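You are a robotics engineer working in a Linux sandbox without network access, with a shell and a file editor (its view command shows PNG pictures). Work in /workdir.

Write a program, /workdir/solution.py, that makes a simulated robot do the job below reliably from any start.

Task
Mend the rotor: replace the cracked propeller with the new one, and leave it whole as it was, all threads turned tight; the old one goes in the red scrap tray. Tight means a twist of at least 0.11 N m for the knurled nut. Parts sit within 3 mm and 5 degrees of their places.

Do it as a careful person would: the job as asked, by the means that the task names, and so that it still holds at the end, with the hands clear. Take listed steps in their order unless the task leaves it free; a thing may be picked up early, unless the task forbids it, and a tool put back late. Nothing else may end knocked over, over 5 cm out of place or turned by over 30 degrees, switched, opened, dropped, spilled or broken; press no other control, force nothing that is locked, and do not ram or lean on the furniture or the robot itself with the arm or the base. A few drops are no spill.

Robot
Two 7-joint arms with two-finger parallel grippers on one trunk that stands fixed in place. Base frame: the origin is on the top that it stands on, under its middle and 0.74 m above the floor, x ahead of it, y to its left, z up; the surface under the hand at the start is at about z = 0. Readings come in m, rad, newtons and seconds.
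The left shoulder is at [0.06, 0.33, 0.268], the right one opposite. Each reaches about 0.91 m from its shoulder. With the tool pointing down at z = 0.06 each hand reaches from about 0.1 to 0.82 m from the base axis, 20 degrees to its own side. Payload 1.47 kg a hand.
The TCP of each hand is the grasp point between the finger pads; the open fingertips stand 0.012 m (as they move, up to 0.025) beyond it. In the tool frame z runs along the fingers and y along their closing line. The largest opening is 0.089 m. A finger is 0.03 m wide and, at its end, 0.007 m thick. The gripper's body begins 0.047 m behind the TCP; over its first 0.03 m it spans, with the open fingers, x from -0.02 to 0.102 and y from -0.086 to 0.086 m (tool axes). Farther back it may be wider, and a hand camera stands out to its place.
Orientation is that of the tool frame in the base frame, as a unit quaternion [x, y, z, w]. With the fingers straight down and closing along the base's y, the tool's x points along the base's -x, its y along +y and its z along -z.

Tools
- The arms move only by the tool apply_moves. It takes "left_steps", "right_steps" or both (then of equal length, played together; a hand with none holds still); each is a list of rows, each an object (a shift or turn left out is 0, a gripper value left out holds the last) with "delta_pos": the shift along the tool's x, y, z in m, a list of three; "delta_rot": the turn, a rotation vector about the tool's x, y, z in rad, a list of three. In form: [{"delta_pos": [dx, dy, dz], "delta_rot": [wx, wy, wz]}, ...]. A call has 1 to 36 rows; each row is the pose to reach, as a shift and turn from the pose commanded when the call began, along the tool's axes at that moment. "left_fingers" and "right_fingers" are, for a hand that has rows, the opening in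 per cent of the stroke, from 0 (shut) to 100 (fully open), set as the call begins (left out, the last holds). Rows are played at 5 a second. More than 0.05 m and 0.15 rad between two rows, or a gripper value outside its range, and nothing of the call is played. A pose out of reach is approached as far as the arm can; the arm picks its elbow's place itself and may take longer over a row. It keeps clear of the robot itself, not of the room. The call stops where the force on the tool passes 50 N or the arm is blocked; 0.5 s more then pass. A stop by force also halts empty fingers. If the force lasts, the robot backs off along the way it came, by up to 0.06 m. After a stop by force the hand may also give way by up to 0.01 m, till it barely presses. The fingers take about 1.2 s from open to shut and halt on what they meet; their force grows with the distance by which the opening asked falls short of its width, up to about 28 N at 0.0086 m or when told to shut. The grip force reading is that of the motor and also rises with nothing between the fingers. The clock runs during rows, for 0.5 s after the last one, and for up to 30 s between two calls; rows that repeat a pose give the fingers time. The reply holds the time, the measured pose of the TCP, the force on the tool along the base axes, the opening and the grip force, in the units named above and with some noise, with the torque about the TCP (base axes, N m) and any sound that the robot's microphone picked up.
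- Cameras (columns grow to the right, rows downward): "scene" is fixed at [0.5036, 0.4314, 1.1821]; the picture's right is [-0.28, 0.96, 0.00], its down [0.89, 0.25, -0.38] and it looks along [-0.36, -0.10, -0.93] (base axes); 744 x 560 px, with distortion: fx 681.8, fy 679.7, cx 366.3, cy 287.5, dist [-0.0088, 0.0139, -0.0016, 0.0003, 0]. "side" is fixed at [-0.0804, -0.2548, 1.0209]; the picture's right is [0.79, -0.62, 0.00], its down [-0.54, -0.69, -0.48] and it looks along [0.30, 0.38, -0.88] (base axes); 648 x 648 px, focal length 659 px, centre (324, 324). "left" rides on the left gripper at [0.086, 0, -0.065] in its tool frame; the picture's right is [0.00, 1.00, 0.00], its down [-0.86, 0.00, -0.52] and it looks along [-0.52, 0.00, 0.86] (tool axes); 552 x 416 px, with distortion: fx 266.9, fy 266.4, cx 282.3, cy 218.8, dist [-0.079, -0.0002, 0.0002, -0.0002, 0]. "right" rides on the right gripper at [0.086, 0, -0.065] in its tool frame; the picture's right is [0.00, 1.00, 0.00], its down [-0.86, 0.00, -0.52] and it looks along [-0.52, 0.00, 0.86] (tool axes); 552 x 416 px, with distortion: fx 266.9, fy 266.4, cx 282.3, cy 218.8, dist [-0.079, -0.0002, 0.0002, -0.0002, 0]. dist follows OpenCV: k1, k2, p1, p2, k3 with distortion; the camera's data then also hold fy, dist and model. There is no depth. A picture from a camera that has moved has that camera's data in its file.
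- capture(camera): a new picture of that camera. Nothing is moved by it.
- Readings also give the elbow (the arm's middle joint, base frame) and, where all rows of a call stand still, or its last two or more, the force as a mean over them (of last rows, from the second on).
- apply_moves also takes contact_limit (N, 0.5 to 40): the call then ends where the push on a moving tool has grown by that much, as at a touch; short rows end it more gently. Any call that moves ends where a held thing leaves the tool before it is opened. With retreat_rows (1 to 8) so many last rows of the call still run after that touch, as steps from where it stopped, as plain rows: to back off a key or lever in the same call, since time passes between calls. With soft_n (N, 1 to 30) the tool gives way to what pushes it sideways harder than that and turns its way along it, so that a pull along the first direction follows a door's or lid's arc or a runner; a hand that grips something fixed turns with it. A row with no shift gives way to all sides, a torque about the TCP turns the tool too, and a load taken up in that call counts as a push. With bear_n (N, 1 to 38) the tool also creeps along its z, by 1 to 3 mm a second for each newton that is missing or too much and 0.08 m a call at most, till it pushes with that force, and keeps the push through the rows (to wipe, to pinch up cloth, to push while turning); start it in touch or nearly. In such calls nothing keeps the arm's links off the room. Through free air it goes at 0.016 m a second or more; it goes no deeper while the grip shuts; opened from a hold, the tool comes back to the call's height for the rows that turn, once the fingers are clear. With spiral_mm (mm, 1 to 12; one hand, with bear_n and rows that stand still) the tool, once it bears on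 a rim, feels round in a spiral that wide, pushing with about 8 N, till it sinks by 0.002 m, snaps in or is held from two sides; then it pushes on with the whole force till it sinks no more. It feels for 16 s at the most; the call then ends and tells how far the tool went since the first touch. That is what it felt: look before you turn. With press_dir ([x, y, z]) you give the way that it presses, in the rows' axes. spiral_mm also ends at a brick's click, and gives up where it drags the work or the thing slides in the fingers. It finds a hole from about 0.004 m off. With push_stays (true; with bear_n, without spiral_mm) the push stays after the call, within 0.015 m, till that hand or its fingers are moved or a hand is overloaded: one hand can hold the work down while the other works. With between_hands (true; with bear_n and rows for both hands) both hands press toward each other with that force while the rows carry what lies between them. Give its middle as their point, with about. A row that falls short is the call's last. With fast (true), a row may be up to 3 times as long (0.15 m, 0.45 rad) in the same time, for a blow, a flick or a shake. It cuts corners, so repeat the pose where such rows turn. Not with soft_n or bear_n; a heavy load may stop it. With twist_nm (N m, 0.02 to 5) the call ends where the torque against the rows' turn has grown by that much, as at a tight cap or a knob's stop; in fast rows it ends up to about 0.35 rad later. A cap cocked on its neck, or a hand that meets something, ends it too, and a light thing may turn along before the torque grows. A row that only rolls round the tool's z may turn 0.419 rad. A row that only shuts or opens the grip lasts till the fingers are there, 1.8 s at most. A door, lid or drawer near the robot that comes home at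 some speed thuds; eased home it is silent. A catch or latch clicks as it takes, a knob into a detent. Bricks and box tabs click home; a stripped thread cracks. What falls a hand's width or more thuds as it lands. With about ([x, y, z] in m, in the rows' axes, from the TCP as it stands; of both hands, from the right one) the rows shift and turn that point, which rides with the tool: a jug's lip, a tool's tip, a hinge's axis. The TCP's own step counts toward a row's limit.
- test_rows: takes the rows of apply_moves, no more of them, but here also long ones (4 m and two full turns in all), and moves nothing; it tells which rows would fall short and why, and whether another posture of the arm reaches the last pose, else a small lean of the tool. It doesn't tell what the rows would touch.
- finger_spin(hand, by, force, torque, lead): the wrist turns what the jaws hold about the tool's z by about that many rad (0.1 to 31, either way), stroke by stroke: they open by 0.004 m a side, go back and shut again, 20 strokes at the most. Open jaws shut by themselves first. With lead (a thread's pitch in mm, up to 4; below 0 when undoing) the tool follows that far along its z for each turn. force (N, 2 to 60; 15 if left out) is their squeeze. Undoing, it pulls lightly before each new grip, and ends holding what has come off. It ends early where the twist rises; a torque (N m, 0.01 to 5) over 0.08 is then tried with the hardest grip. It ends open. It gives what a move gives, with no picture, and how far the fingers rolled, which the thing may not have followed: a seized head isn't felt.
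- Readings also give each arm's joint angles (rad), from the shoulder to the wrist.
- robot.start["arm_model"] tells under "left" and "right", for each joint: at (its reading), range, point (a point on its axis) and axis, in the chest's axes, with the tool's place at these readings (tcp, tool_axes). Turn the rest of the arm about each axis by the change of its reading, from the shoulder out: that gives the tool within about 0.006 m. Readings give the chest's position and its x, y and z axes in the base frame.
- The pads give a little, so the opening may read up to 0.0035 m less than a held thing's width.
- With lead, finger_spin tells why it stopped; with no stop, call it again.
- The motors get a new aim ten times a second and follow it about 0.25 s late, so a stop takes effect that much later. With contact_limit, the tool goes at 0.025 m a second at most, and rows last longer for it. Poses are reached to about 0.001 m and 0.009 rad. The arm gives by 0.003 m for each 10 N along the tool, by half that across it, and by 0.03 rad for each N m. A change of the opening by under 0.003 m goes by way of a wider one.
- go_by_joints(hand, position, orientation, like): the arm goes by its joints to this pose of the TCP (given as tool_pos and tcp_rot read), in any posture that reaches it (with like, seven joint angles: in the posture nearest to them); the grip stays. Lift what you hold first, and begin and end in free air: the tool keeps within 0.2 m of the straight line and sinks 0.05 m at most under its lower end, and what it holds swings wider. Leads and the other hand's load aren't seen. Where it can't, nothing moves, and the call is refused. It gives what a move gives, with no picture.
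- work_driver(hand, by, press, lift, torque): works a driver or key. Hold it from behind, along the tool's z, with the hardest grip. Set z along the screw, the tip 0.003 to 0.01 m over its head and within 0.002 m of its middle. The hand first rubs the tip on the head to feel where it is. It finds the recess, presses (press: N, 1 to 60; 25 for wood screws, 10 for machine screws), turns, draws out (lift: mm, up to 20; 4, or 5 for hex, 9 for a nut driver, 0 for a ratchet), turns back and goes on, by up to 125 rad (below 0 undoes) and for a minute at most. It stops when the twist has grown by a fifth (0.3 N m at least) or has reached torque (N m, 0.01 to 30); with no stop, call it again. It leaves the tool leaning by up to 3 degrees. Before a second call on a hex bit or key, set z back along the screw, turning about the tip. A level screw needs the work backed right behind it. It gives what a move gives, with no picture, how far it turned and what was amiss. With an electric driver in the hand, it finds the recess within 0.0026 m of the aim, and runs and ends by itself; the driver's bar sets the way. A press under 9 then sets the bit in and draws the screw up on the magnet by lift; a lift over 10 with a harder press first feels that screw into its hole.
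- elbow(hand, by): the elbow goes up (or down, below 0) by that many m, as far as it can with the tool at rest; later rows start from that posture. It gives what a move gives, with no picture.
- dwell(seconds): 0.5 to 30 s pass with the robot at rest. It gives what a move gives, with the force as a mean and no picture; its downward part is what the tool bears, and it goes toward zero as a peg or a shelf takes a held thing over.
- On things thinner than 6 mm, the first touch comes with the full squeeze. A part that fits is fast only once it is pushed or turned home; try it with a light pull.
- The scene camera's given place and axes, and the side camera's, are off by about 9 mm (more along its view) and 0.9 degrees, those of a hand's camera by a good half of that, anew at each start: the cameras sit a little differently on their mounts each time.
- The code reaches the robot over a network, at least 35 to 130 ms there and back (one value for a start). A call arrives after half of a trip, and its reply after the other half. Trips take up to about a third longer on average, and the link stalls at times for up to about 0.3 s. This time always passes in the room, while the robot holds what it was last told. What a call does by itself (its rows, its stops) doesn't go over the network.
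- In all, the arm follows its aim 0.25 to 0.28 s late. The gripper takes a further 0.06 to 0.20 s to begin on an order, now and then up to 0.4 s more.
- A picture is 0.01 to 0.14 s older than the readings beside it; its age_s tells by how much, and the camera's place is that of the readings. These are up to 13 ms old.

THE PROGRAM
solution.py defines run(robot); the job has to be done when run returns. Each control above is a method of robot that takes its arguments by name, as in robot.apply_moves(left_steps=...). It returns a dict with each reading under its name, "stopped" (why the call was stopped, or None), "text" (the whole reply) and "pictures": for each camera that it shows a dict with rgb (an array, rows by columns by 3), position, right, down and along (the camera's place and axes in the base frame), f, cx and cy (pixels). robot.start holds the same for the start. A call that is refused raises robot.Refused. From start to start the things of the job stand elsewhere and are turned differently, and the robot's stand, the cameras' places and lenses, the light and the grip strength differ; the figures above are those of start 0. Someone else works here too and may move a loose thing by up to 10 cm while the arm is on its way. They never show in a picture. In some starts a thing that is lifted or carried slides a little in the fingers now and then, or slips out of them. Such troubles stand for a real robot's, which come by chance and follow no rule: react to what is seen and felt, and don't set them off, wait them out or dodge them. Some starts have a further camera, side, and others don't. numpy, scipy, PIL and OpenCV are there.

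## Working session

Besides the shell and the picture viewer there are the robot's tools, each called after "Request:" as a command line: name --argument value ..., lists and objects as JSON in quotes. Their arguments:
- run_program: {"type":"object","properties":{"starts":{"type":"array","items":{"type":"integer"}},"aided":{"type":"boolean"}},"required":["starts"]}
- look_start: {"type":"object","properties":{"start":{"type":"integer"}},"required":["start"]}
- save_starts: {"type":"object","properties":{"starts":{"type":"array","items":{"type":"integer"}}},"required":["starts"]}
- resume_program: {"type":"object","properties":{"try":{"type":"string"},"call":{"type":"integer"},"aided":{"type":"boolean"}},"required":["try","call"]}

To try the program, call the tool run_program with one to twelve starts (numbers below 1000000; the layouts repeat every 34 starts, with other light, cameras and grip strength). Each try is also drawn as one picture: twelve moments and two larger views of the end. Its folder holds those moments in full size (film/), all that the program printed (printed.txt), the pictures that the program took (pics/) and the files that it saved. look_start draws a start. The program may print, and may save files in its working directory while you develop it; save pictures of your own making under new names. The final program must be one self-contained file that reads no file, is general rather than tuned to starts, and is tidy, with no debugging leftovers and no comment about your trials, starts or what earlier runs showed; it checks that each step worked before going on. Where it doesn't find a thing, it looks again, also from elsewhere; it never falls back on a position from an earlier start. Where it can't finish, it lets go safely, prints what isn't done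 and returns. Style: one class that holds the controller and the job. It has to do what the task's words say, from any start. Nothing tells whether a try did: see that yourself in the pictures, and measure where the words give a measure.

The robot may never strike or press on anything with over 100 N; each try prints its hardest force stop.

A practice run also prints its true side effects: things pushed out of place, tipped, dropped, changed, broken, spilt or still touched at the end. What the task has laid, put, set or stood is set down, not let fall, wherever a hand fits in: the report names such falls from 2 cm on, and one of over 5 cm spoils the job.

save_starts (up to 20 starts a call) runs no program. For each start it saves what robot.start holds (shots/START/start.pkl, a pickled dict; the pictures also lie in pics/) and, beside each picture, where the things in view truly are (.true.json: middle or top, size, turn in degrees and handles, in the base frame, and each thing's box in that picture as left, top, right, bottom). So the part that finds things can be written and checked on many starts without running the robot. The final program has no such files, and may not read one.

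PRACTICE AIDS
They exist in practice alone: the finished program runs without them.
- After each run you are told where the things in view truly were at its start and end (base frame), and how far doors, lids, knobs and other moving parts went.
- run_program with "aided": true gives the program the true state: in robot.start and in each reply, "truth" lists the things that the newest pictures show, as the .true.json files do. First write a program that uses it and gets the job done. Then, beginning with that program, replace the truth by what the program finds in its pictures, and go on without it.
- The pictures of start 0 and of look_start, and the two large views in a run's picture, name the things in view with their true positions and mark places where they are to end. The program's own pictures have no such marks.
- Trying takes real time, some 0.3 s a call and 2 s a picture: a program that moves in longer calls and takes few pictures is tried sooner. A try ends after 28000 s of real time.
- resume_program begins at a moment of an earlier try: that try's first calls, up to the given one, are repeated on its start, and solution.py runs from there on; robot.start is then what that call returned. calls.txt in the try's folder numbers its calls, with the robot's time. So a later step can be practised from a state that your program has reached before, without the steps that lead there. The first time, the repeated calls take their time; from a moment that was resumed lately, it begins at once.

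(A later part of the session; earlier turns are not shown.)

View /workdir/pics/end0.png

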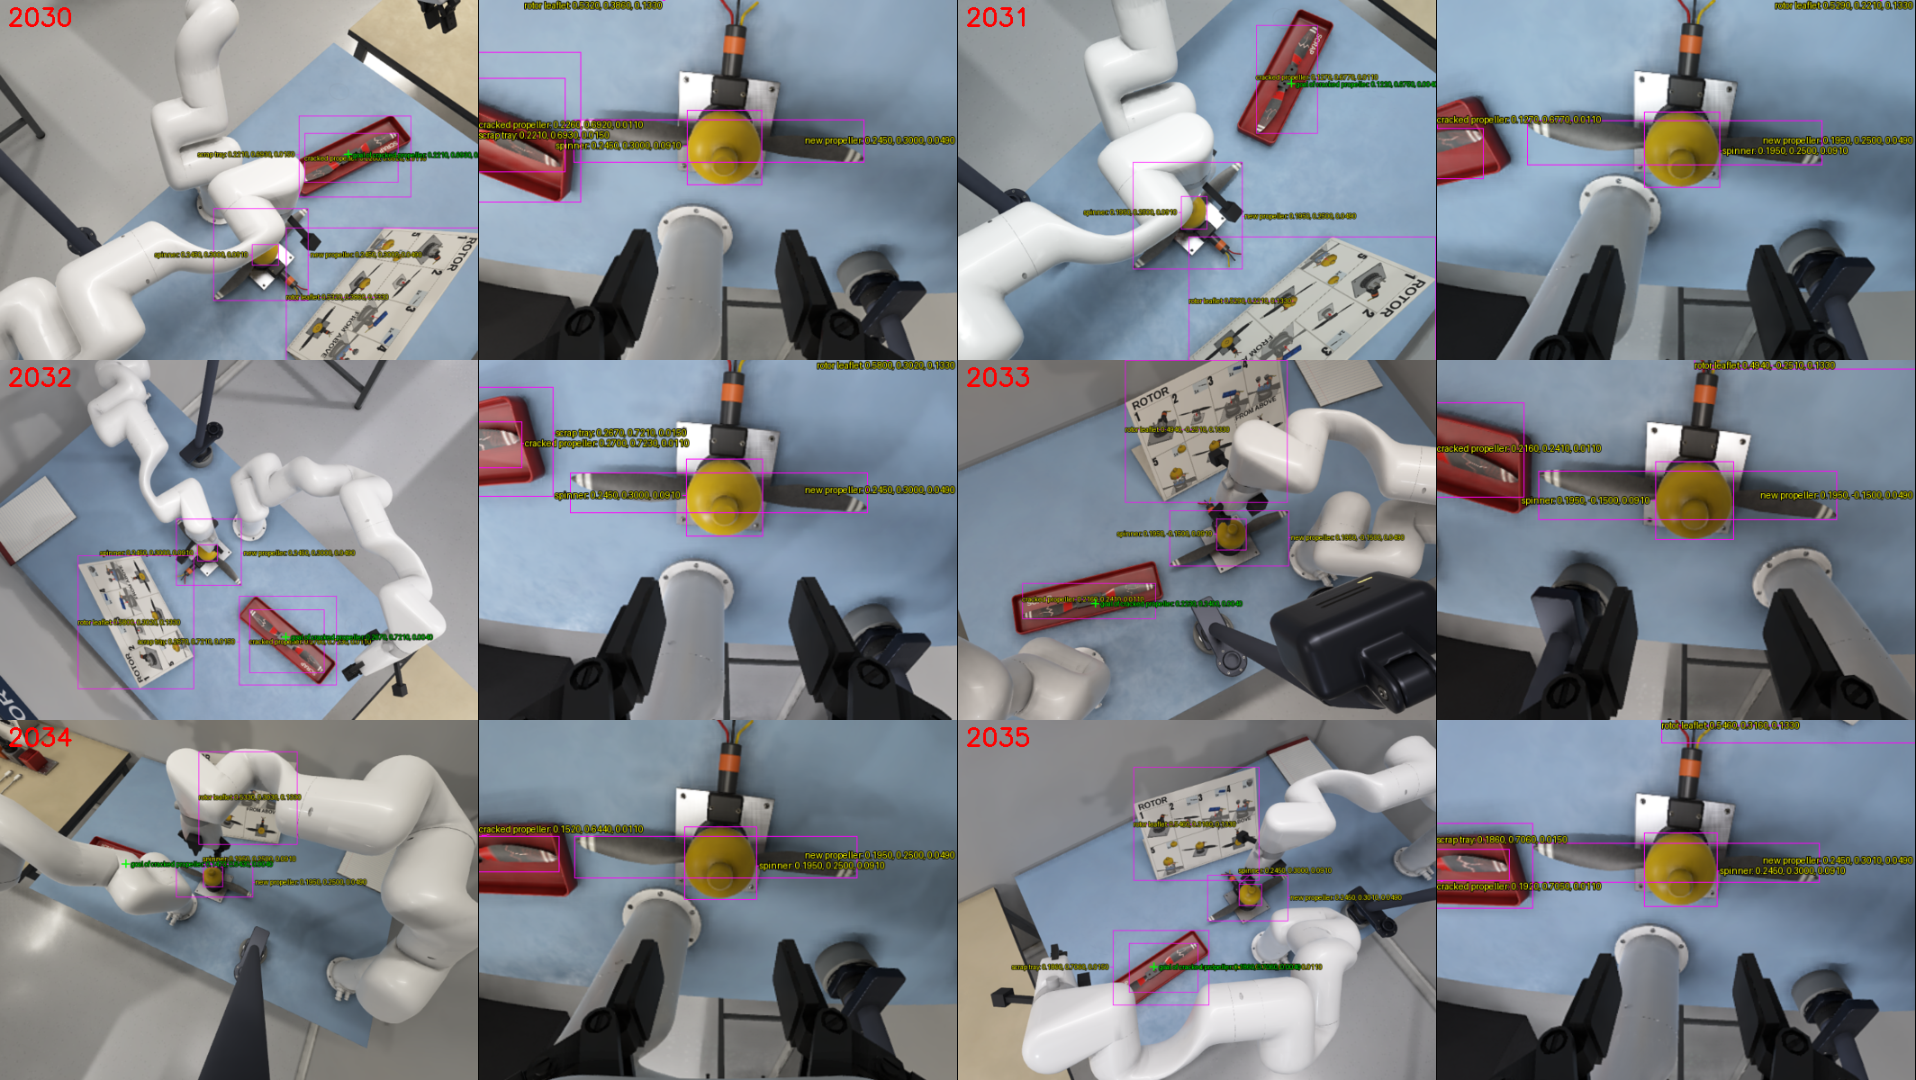

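View /workdir/pics/end1.png

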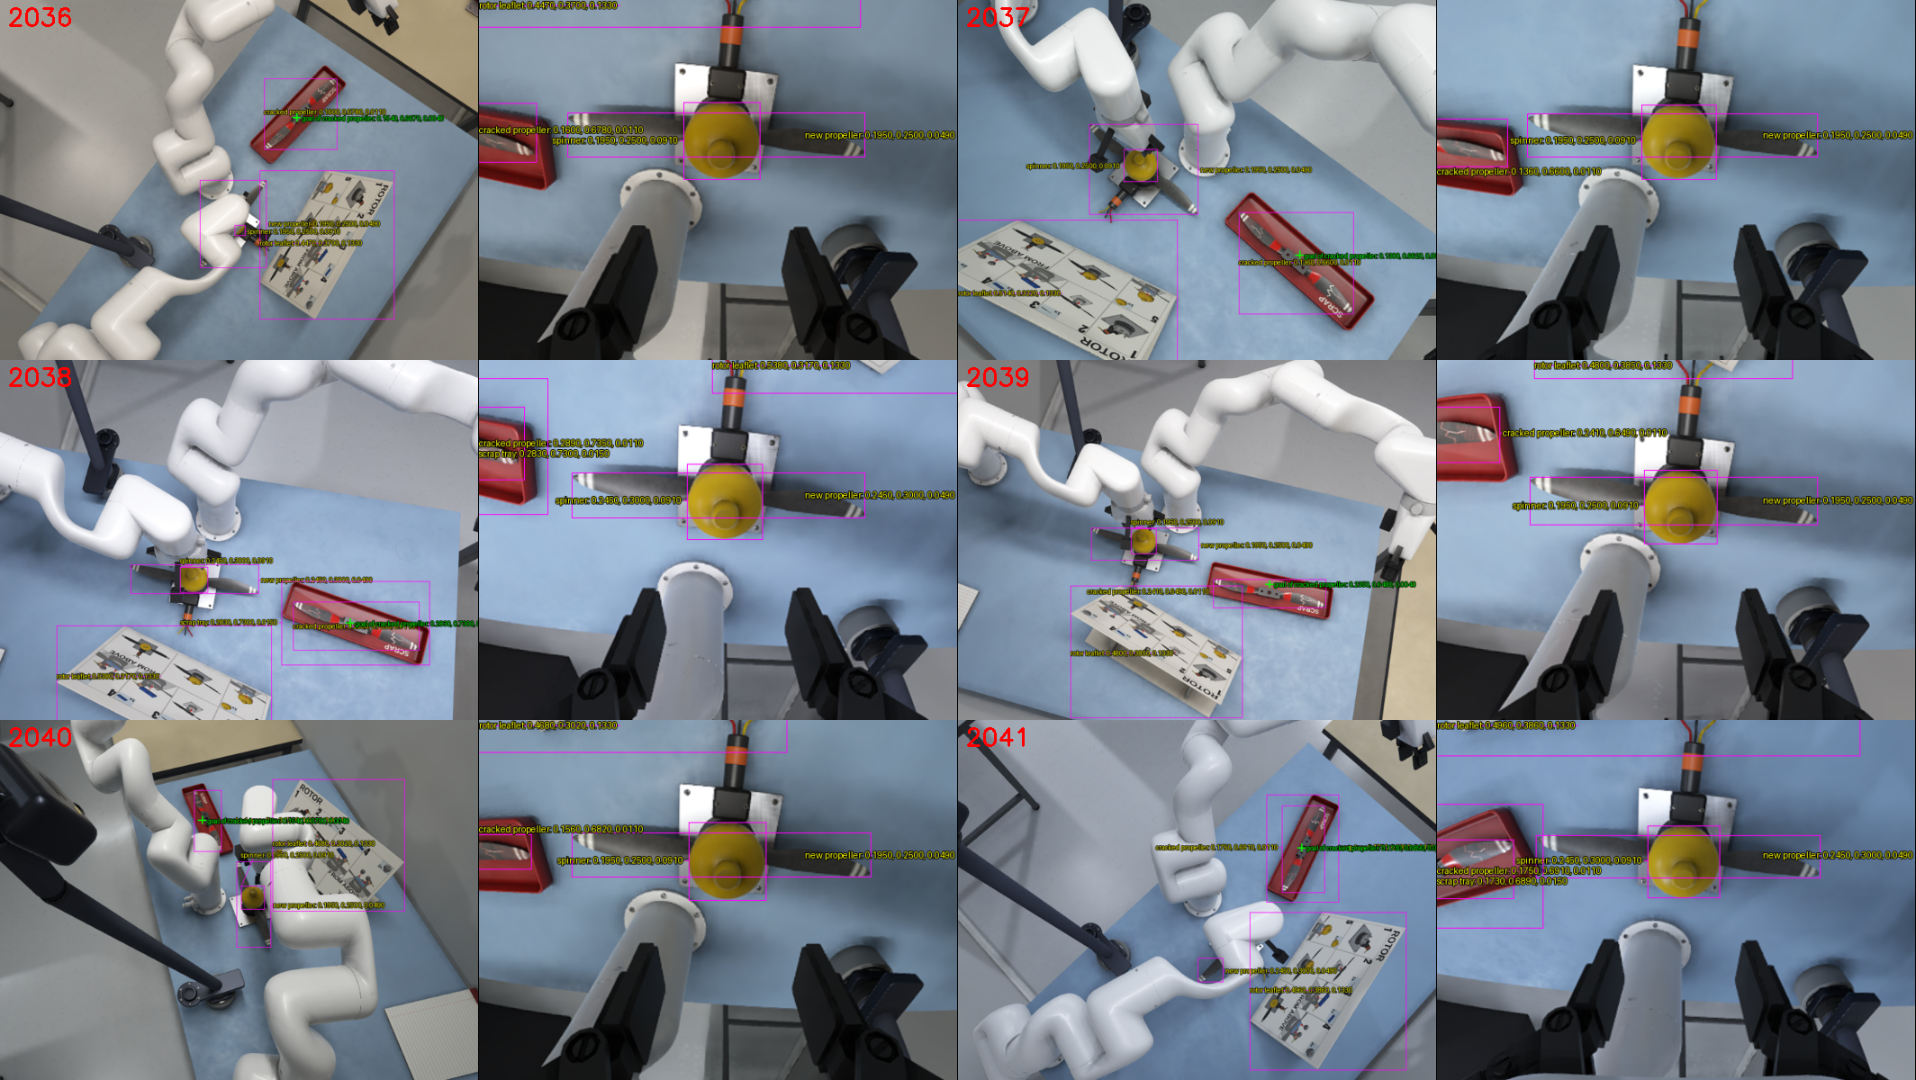

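Request:
run_program --starts '[2042,2043,2044,2045,2046,2047,2048,2049,2050,2051,2052,2053]' --aided false

```text
start 2042: the program ran to its end; ended at 1432 s after 842 calls; force stops 0; side effects: none; picture: runs/070_start2042/film.png
truly, at the start (base frame, m): new propeller middle [0.307, -0.076, 0.007], turned -96.0 degrees; spinner middle [0.245, 0.3, 0.091], turned -90.0 degrees; cracked propeller middle [0.245, 0.3, 0.049], turned -90.0 degrees; red scrap tray top [0.284, 0.694, 0.004], turned -76.0 degrees; rotor leaflet middle [0.528, 0.219, 0.133], turned -82.0 degrees
truly, at the end (base frame, m): new propeller middle [0.245, 0.3, 0.049], turned -90.0 degrees; spinner middle [0.245, 0.3, 0.091], turned -91.0 degrees; cracked propeller middle [0.288, 0.697, 0.011], turned 104.0 degrees; red scrap tray top [0.284, 0.694, 0.004], turned -76.0 degrees; rotor leaflet middle [0.528, 0.219, 0.133], turned -82.0 degrees; scrap tray middle [0.284, 0.694, 0.015], turned -76.0 degrees
Trying again: the plate slipped out of the fingers.
Trying again: the second nut slipped out of the fingers.
The rotor is mended and the cracked propeller lies in the scrap tray.

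start 2043: the program ran to its end; ended at 1055 s after 572 calls; force stops 0; side effects: none; picture: runs/070_start2043/film.png
truly, at the start (base frame, m): new propeller middle [0.273, -0.001, 0.007], turned -111.0 degrees; clamp plate middle [0.245, 0.25, 0.059], turned -90.0 degrees; spinner middle [0.245, 0.25, 0.091], turned -90.0 degrees; cracked propeller middle [0.245, 0.25, 0.049], turned -90.0 degrees; red scrap tray top [0.146, 0.59, 0.004], turned -88.0 degrees; rotor leaflet middle [0.568, 0.166, 0.133], turned -102.0 degrees; scrap tray middle [0.146, 0.59, 0.015], turned -88.0 degrees
truly, at the end (base frame, m): new propeller middle [0.245, 0.25, 0.049], turned -90.0 degrees; clamp plate middle [0.245, 0.25, 0.059], turned -90.0 degrees; spinner middle [0.245, 0.25, 0.091], turned -91.0 degrees; cracked propeller middle [0.151, 0.593, 0.011], turned -88.0 degrees; red scrap tray top [0.146, 0.59, 0.004], turned -88.0 degrees; rotor leaflet middle [0.568, 0.166, 0.133], turned -102.0 degrees; scrap tray middle [0.146, 0.59, 0.015], turned -88.0 degrees
The rotor is mended and the cracked propeller lies in the scrap tray.

start 2044: the program ran to its end; ended at 1377 s after 777 calls; force stops 0; side effects: none; picture: runs/070_start2044/film.png
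truly, at the start (base frame, m): new propeller middle [0.258, -0.077, 0.007], turned 128.0 degrees; spinner middle [0.245, 0.3, 0.091], turned -90.0 degrees; cracked propeller middle [0.245, 0.3, 0.049], turned -90.0 degrees; red scrap tray top [0.157, 0.689, 0.004], turned -99.0 degrees; rotor leaflet middle [0.502, 0.335, 0.133], turned -103.0 degrees
truly, at the end (base frame, m): new propeller middle [0.245, 0.3, 0.049], turned 90.0 degrees; clamp plate middle [0.245, 0.3, 0.059], turned 90.0 degrees; knurled nut middle [0.245, 0.322, 0.073], turned -20.0 degrees; knurled nut middle [0.245, 0.278, 0.073], turned -21.0 degrees; spinner middle [0.245, 0.3, 0.091], turned -95.0 degrees; cracked propeller middle [0.16, 0.688, 0.011], turned 81.0 degrees; red scrap tray top [0.157, 0.689, 0.004], turned -99.0 degrees; rotor leaflet middle [0.543, 0.35, 0.133], turned -93.0 degrees; scrap tray middle [0.157, 0.689, 0.015], turned -99.0 degrees
Trying again: the new propeller slipped out of the fingers.
Trying again: the plate is not between the fingers.
The rotor is mended and the cracked propeller lies in the scrap tray.

start 2045: the program ran to its end; ended at 1107 s after 597 calls; force stops 0; side effects: none; picture: runs/070_start2045/film.png
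truly, at the start (base frame, m): new propeller middle [0.211, -0.042, 0.007], turned 35.0 degrees; spinner middle [0.245, 0.3, 0.091], turned -90.0 degrees; cracked propeller middle [0.245, 0.3, 0.049], turned -90.0 degrees; red scrap tray top [0.264, 0.691, 0.004], turned -98.0 degrees; rotor leaflet middle [0.501, 0.362, 0.133], turned -91.0 degrees; scrap tray middle [0.264, 0.691, 0.015], turned -98.0 degrees
truly, at the end (base frame, m): new propeller middle [0.245, 0.3, 0.049], turned 90.0 degrees; clamp plate middle [0.245, 0.3, 0.059], turned -90.0 degrees; knurled nut middle [0.245, 0.322, 0.073], turned -24.0 degrees; knurled nut middle [0.245, 0.278, 0.073], turned -22.0 degrees; spinner middle [0.245, 0.3, 0.091], turned -91.0 degrees; cracked propeller middle [0.268, 0.686, 0.011], turned -97.0 degrees; red scrap tray top [0.264, 0.691, 0.004], turned -98.0 degrees; rotor leaflet middle [0.501, 0.362, 0.133], turned -91.0 degrees; scrap tray middle [0.264, 0.691, 0.015], turned -98.0 degrees
The rotor is mended and the cracked propeller lies in the scrap tray.

start 2046: the program ran to its end; ended at 1070 s after 599 calls; force stops 0; side effects: none; picture: runs/070_start2046/film.png
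truly, at the start (base frame, m): new propeller middle [0.202, -0.089, 0.007], turned -111.0 degrees; clamp plate middle [0.245, 0.3, 0.059], turned -90.0 degrees; spinner middle [0.245, 0.3, 0.091], turned -90.0 degrees; cracked propeller middle [0.245, 0.3, 0.049], turned -90.0 degrees; red scrap tray top [0.168, 0.695, 0.004], turned -92.0 degrees; rotor leaflet middle [0.487, 0.366, 0.133], turned -78.0 degrees
truly, at the end (base frame, m): new propeller middle [0.245, 0.3, 0.049], turned -90.0 degrees; clamp plate middle [0.245, 0.3, 0.059], turned -90.0 degrees; knurled nut middle [0.245, 0.322, 0.073], turned -19.0 degrees; knurled nut middle [0.245, 0.278, 0.073], turned -20.0 degrees; spinner middle [0.245, 0.3, 0.091], turned -90.0 degrees; cracked propeller middle [0.172, 0.693, 0.011], turned -91.0 degrees; red scrap tray top [0.168, 0.695, 0.004], turned -92.0 degrees; rotor leaflet middle [0.487, 0.366, 0.133], turned -78.0 degrees; scrap tray middle [0.168, 0.695, 0.015], turned -92.0 degrees
The rotor is mended and the cracked propeller lies in the scrap tray.

start 2047: the program ran to its end; ended at 1116 s after 621 calls; force stops 0; side effects: none; picture: runs/070_start2047/film.png
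truly, at the start (base frame, m): new propeller middle [0.13, -0.583, 0.007], turned 78.0 degrees; clamp plate middle [0.195, -0.15, 0.059], turned -90.0 degrees; spinner middle [0.195, -0.15, 0.091], turned -90.0 degrees; cracked propeller middle [0.195, -0.15, 0.049], turned -90.0 degrees; red scrap tray top [0.217, 0.252, 0.004], turned -99.0 degrees; rotor leaflet middle [0.506, -0.175, 0.133], turned -98.0 degrees
truly, at the end (base frame, m): new propeller middle [0.195, -0.15, 0.049], turned 90.0 degrees; spinner middle [0.195, -0.15, 0.091], turned -90.0 degrees; cracked propeller middle [0.211, 0.256, 0.011], turned -99.0 degrees; red scrap tray top [0.217, 0.252, 0.004], turned -99.0 degrees; rotor leaflet middle [0.506, -0.175, 0.133], turned -98.0 degrees
Trying again: the second nut does not show where it was.
The rotor is mended and the cracked propeller lies in the scrap tray.

start 2048: the program ran to its end; ended at 1077 s after 564 calls; force stops 0; side effects: none; picture: runs/070_start2048/film.png
truly, at the start (base frame, m): new propeller middle [0.243, -0.012, 0.007], turned -175.0 degrees; spinner middle [0.245, 0.3, 0.091], turned -90.0 degrees; cracked propeller middle [0.245, 0.3, 0.049], turned -90.0 degrees; red scrap tray top [0.281, 0.692, 0.004], turned -103.0 degrees; rotor leaflet middle [0.552, 0.308, 0.133], turned -79.0 degrees; scrap tray middle [0.281, 0.692, 0.015], turned -103.0 degrees
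truly, at the end (base frame, m): new propeller middle [0.245, 0.3, 0.049], turned -90.0 degrees; spinner middle [0.245, 0.3, 0.091], turned -90.0 degrees; cracked propeller middle [0.286, 0.691, 0.011], turned -101.0 degrees; red scrap tray top [0.281, 0.692, 0.004], turned -103.0 degrees; rotor leaflet middle [0.552, 0.308, 0.133], turned -79.0 degrees; scrap tray middle [0.281, 0.692, 0.015], turned -103.0 degrees
The rotor is mended and the cracked propeller lies in the scrap tray.

start 2049: the program ran to its end; ended at 977 s after 529 calls; force stops 0; side effects: none; picture: runs/070_start2049/film.png
truly, at the start (base frame, m): new propeller middle [0.401, -0.539, 0.007], turned -13.0 degrees; spinner middle [0.315, -0.251, 0.091], turned -45.0 degrees; cracked propeller middle [0.315, -0.251, 0.049], turned -45.0 degrees; red scrap tray top [0.16, 0.061, 0.004], turned -46.0 degrees; rotor leaflet middle [0.573, -0.139, 0.133], turned -45.0 degrees; scrap tray middle [0.16, 0.061, 0.015], turned -46.0 degrees
truly, at the end (base frame, m): new propeller middle [0.314, -0.251, 0.049], turned 135.0 degrees; spinner middle [0.315, -0.251, 0.091], turned -45.0 degrees; cracked propeller middle [0.155, 0.057, 0.011], turned -46.0 degrees; red scrap tray top [0.16, 0.061, 0.004], turned -46.0 degrees; rotor leaflet middle [0.573, -0.139, 0.133], turned -45.0 degrees; scrap tray middle [0.16, 0.061, 0.015], turned -46.0 degrees
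The rotor is mended and the cracked propeller lies in the scrap tray.

start 2050: the program ran to its end; ended at 1073 s after 579 calls; force stops 0; side effects: none; picture: runs/070_start2050/film.png
truly, at the start (base frame, m): new propeller middle [0.197, 0.189, 0.007], turned -12.0 degrees; clamp plate middle [0.245, 0.3, 0.059], turned -90.0 degrees; spinner middle [0.245, 0.3, 0.091], turned -90.0 degrees; cracked propeller middle [0.245, 0.3, 0.049], turned -90.0 degrees; red scrap tray top [0.315, 0.738, 0.004], turned -109.0 degrees; scrap tray middle [0.315, 0.738, 0.015], turned -109.0 degrees; rotor leaflet middle [0.548, 0.239, 0.133], turned -100.0 degrees
truly, at the end (base frame, m): new propeller middle [0.245, 0.3, 0.049], turned 91.0 degrees; clamp plate middle [0.245, 0.3, 0.059], turned -89.0 degrees; spinner middle [0.245, 0.3, 0.091], turned -91.0 degrees; cracked propeller middle [0.322, 0.741, 0.011], turned 72.0 degrees; red scrap tray top [0.315, 0.738, 0.004], turned -109.0 degrees; rotor leaflet middle [0.548, 0.239, 0.133], turned -100.0 degrees; scrap tray middle [0.315, 0.738, 0.015], turned -109.0 degrees
The rotor is mended and the cracked propeller lies in the scrap tray.

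start 2051: the program ran to its end; ended at 1729 s after 996 calls; force stops 0; side effects: none; picture: runs/070_start2051/film.png
truly, at the start (base frame, m): new propeller middle [0.333, -0.148, 0.007], turned -95.0 degrees; spinner middle [0.245, 0.3, 0.091], turned -90.0 degrees; cracked propeller middle [0.245, 0.3, 0.049], turned -90.0 degrees; red scrap tray top [0.268, 0.69, 0.004], turned -83.0 degrees; rotor leaflet middle [0.507, 0.27, 0.133], turned -84.0 degrees; scrap tray middle [0.268, 0.69, 0.015], turned -83.0 degrees
truly, at the end (base frame, m): new propeller middle [0.245, 0.3, 0.049], turned -90.0 degrees; knurled nut middle [0.245, 0.322, 0.073], turned -24.0 degrees; spinner middle [0.245, 0.3, 0.091], turned -91.0 degrees; cracked propeller middle [0.273, 0.692, 0.011], turned 97.0 degrees; red scrap tray top [0.268, 0.69, 0.004], turned -83.0 degrees; rotor leaflet middle [0.507, 0.27, 0.133], turned -84.0 degrees; scrap tray middle [0.268, 0.69, 0.015], turned -83.0 degrees
Trying again: the second nut slipped out of the fingers.
Trying again: the second nut slipped out of the fingers.
Trying again: the second nut slipped out of the fingers.
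Trying again: the plate slipped out of the fingers.
The rotor is mended and the cracked propeller lies in the scrap tray.

start 2052: the program ran to its end; ended at 1117 s after 616 calls; force stops 0; side effects: none; picture: runs/070_start2052/film.png
truly, at the start (base frame, m): new propeller middle [0.266, -0.057, 0.007], turned 60.0 degrees; clamp plate middle [0.245, 0.2, 0.059], turned -90.0 degrees; spinner middle [0.245, 0.2, 0.091], turned -90.0 degrees; cracked propeller middle [0.245, 0.2, 0.049], turned -90.0 degrees; red scrap tray top [0.178, 0.613, 0.004], turned -111.0 degrees; rotor leaflet middle [0.515, 0.229, 0.133], turned -80.0 degrees; scrap tray middle [0.178, 0.613, 0.015], turned -111.0 degrees
truly, at the end (base frame, m): new propeller middle [0.245, 0.2, 0.049], turned 90.0 degrees; clamp plate middle [0.245, 0.2, 0.059], turned -89.0 degrees; knurled nut middle [0.245, 0.222, 0.073], turned -26.0 degrees; knurled nut middle [0.245, 0.178, 0.073], turned -25.0 degrees; spinner middle [0.245, 0.2, 0.091], turned -91.0 degrees; cracked propeller middle [0.183, 0.614, 0.011], turned -111.0 degrees; red scrap tray top [0.178, 0.613, 0.004], turned -111.0 degrees; rotor leaflet middle [0.515, 0.229, 0.133], turned -80.0 degrees
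The rotor is mended and the cracked propeller lies in the scrap tray.

start 2053: the program ran to its end; ended at 1027 s after 567 calls; force stops 0; side effects: none; picture: runs/070_start2053/film.png
truly, at the start (base frame, m): new propeller middle [0.23, 0.022, 0.007], turned -11.0 degrees; clamp plate middle [0.245, 0.25, 0.059], turned -90.0 degrees; spinner middle [0.245, 0.25, 0.091], turned -90.0 degrees; cracked propeller middle [0.245, 0.25, 0.049], turned -90.0 degrees; red scrap tray top [0.3, 0.634, 0.004], turned -82.0 degrees; rotor leaflet middle [0.566, 0.187, 0.133], turned -90.0 degrees; scrap tray middle [0.3, 0.634, 0.015], turned -82.0 degrees
truly, at the end (base frame, m): new propeller middle [0.245, 0.25, 0.049], turned 90.0 degrees; spinner middle [0.245, 0.25, 0.091], turned -90.0 degrees; cracked propeller middle [0.304, 0.636, 0.011], turned -82.0 degrees; red scrap tray top [0.3, 0.634, 0.004], turned -82.0 degrees; rotor leaflet middle [0.566, 0.187, 0.133], turned -90.0 degrees
The rotor is mended and the cracked propeller lies in the scrap tray.
```

```bash
cd /workdir && cmp solution.py dev/final_069.py && echo same && ls -d runs/070_start* && python3 -c "
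from PIL import Image
import glob
fs=sorted(glob.glob('runs/070_start*/film.png'))
print(len(fs), Image.open(fs[0]).size)
ims=[Image.open(f).convert('RGB') for f in fs]
for k in range(2):
    sub=ims[k*6:(k+1)*6]
    W,H=sub[0].size
    cr=[i.crop((0,600,W,H)) for i in sub]
    w,h=cr[0].size
    sh=Image.new('RGB',(w*2,h*3))
    for j,c in enumerate(cr): sh.paste(c,((j%2)*w,(j//2)*h))
    sh.save(f'dev/ends070_{k}.png'); print(sh.size)
"
```

```text
same
runs/070_start2042
runs/070_start2043
runs/070_start2044
runs/070_start2045
runs/070_start2046
runs/070_start2047
runs/070_start2048
runs/070_start2049
runs/070_start2050
runs/070_start2051
runs/070_start2052
runs/070_start2053
12 (1280, 1000)
(2560, 1200)
(2560, 1200)
```

View /workdir/dev/ends070_0.png

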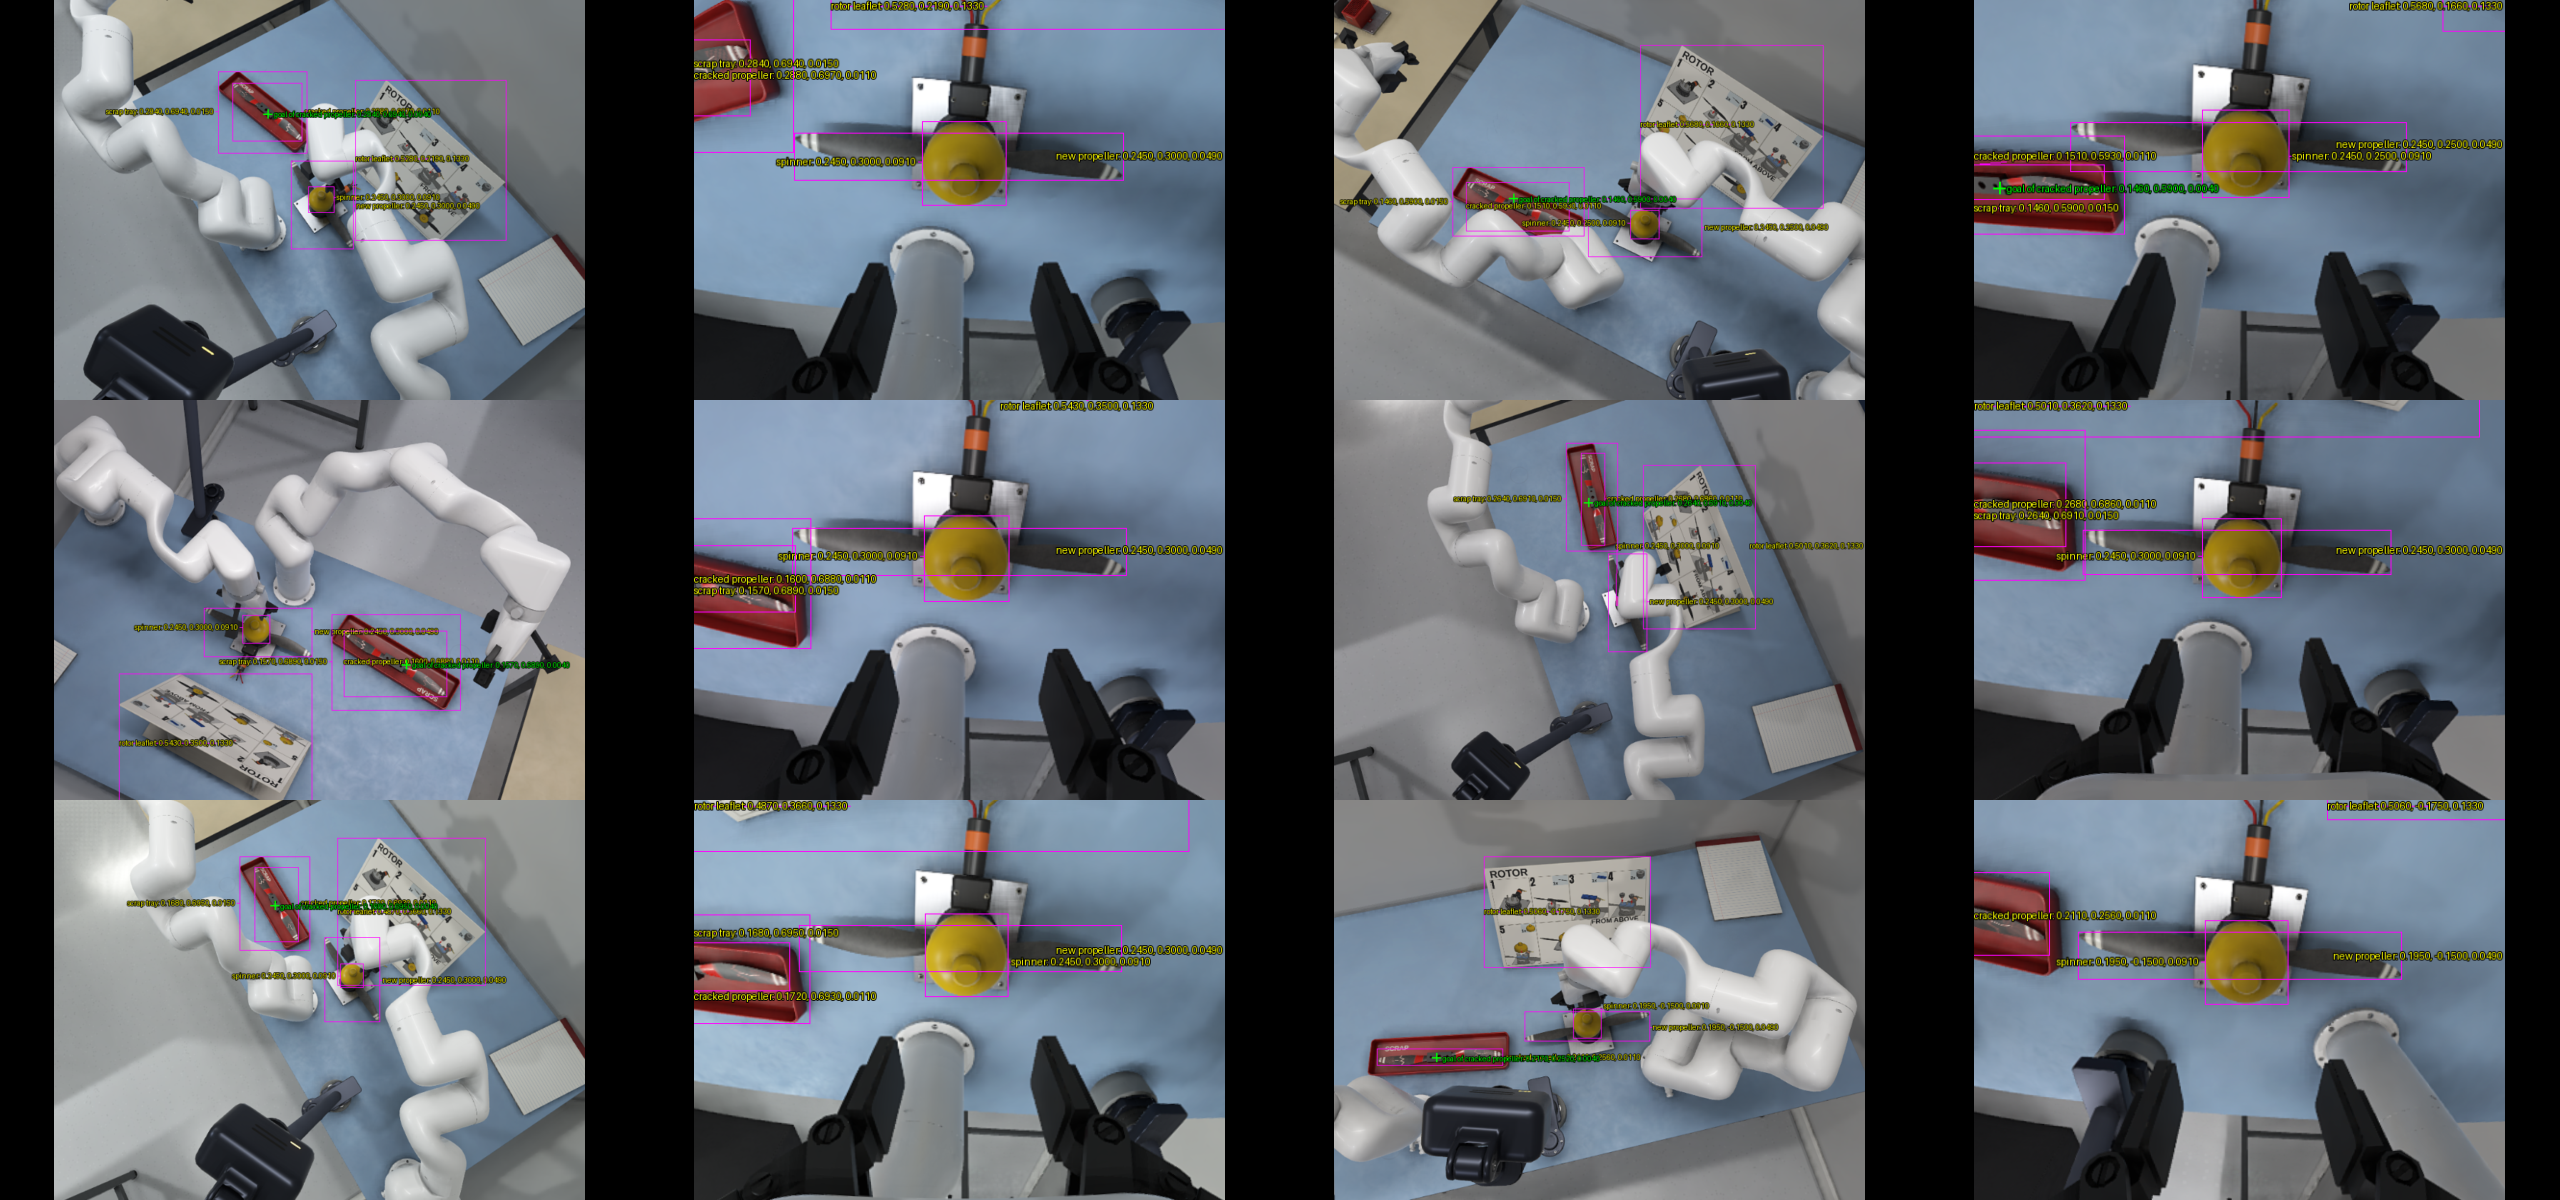

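View /workdir/dev/ends070_1.png

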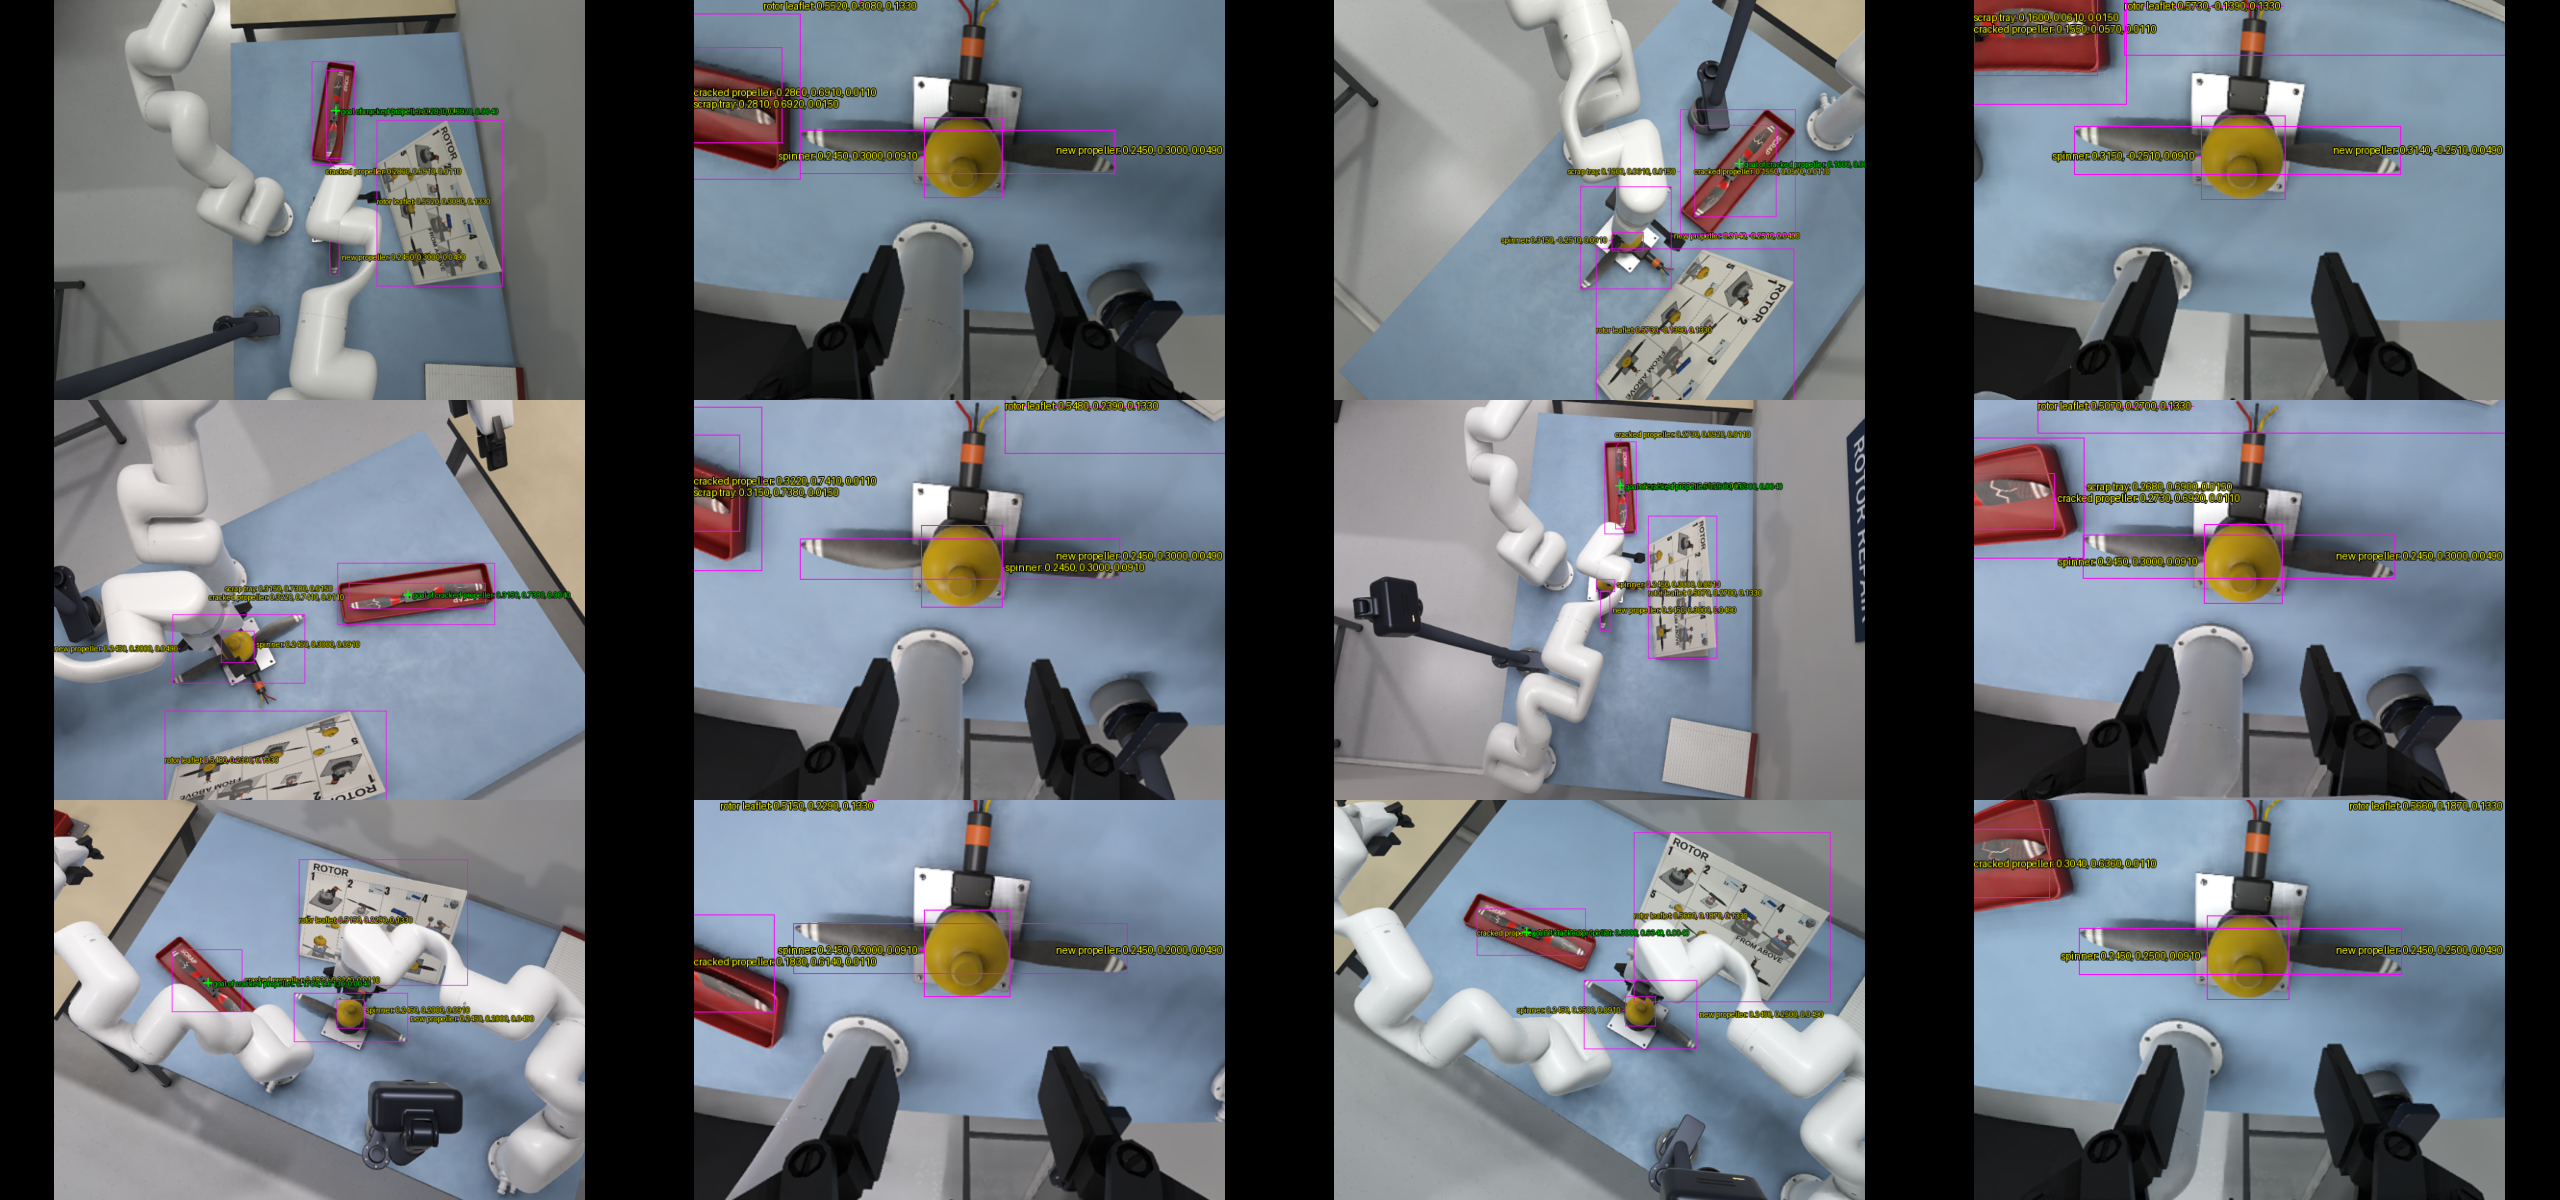

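View /workdir/runs/070_start2044/film.png

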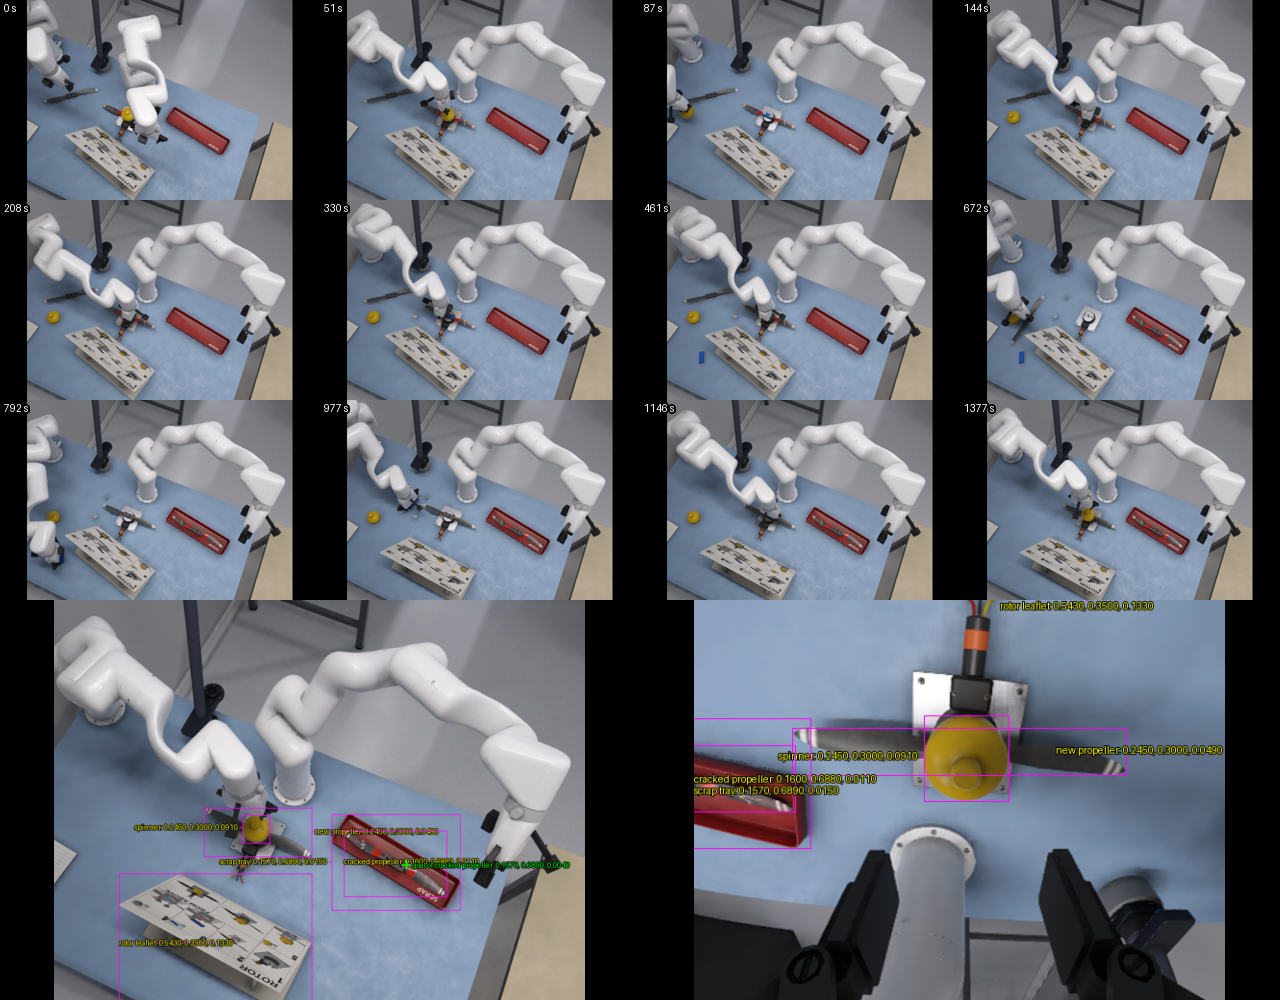

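```bash
cd /workdir && cat runs/070_start2044/printed.txt; ls runs/070_start2044; ls runs/070_start2044/pics | wc -l; awk 'NR<4' runs/070_start2044/calls.txt | cut -c1-300; wc -l runs/070_start2044/calls.txt
```

```text
Trying again: the new propeller slipped out of the fingers.
Trying again: the plate is not between the fingers.
The rotor is mended and the cracked propeller lies in the scrap tray.
calls.txt
film
film.png
pics
printed.txt
solution.py
156
1 1.3 s apply_moves
2 2.0 s apply_moves
3 2.8 s apply_moves
777 runs/070_start2044/calls.txt
```

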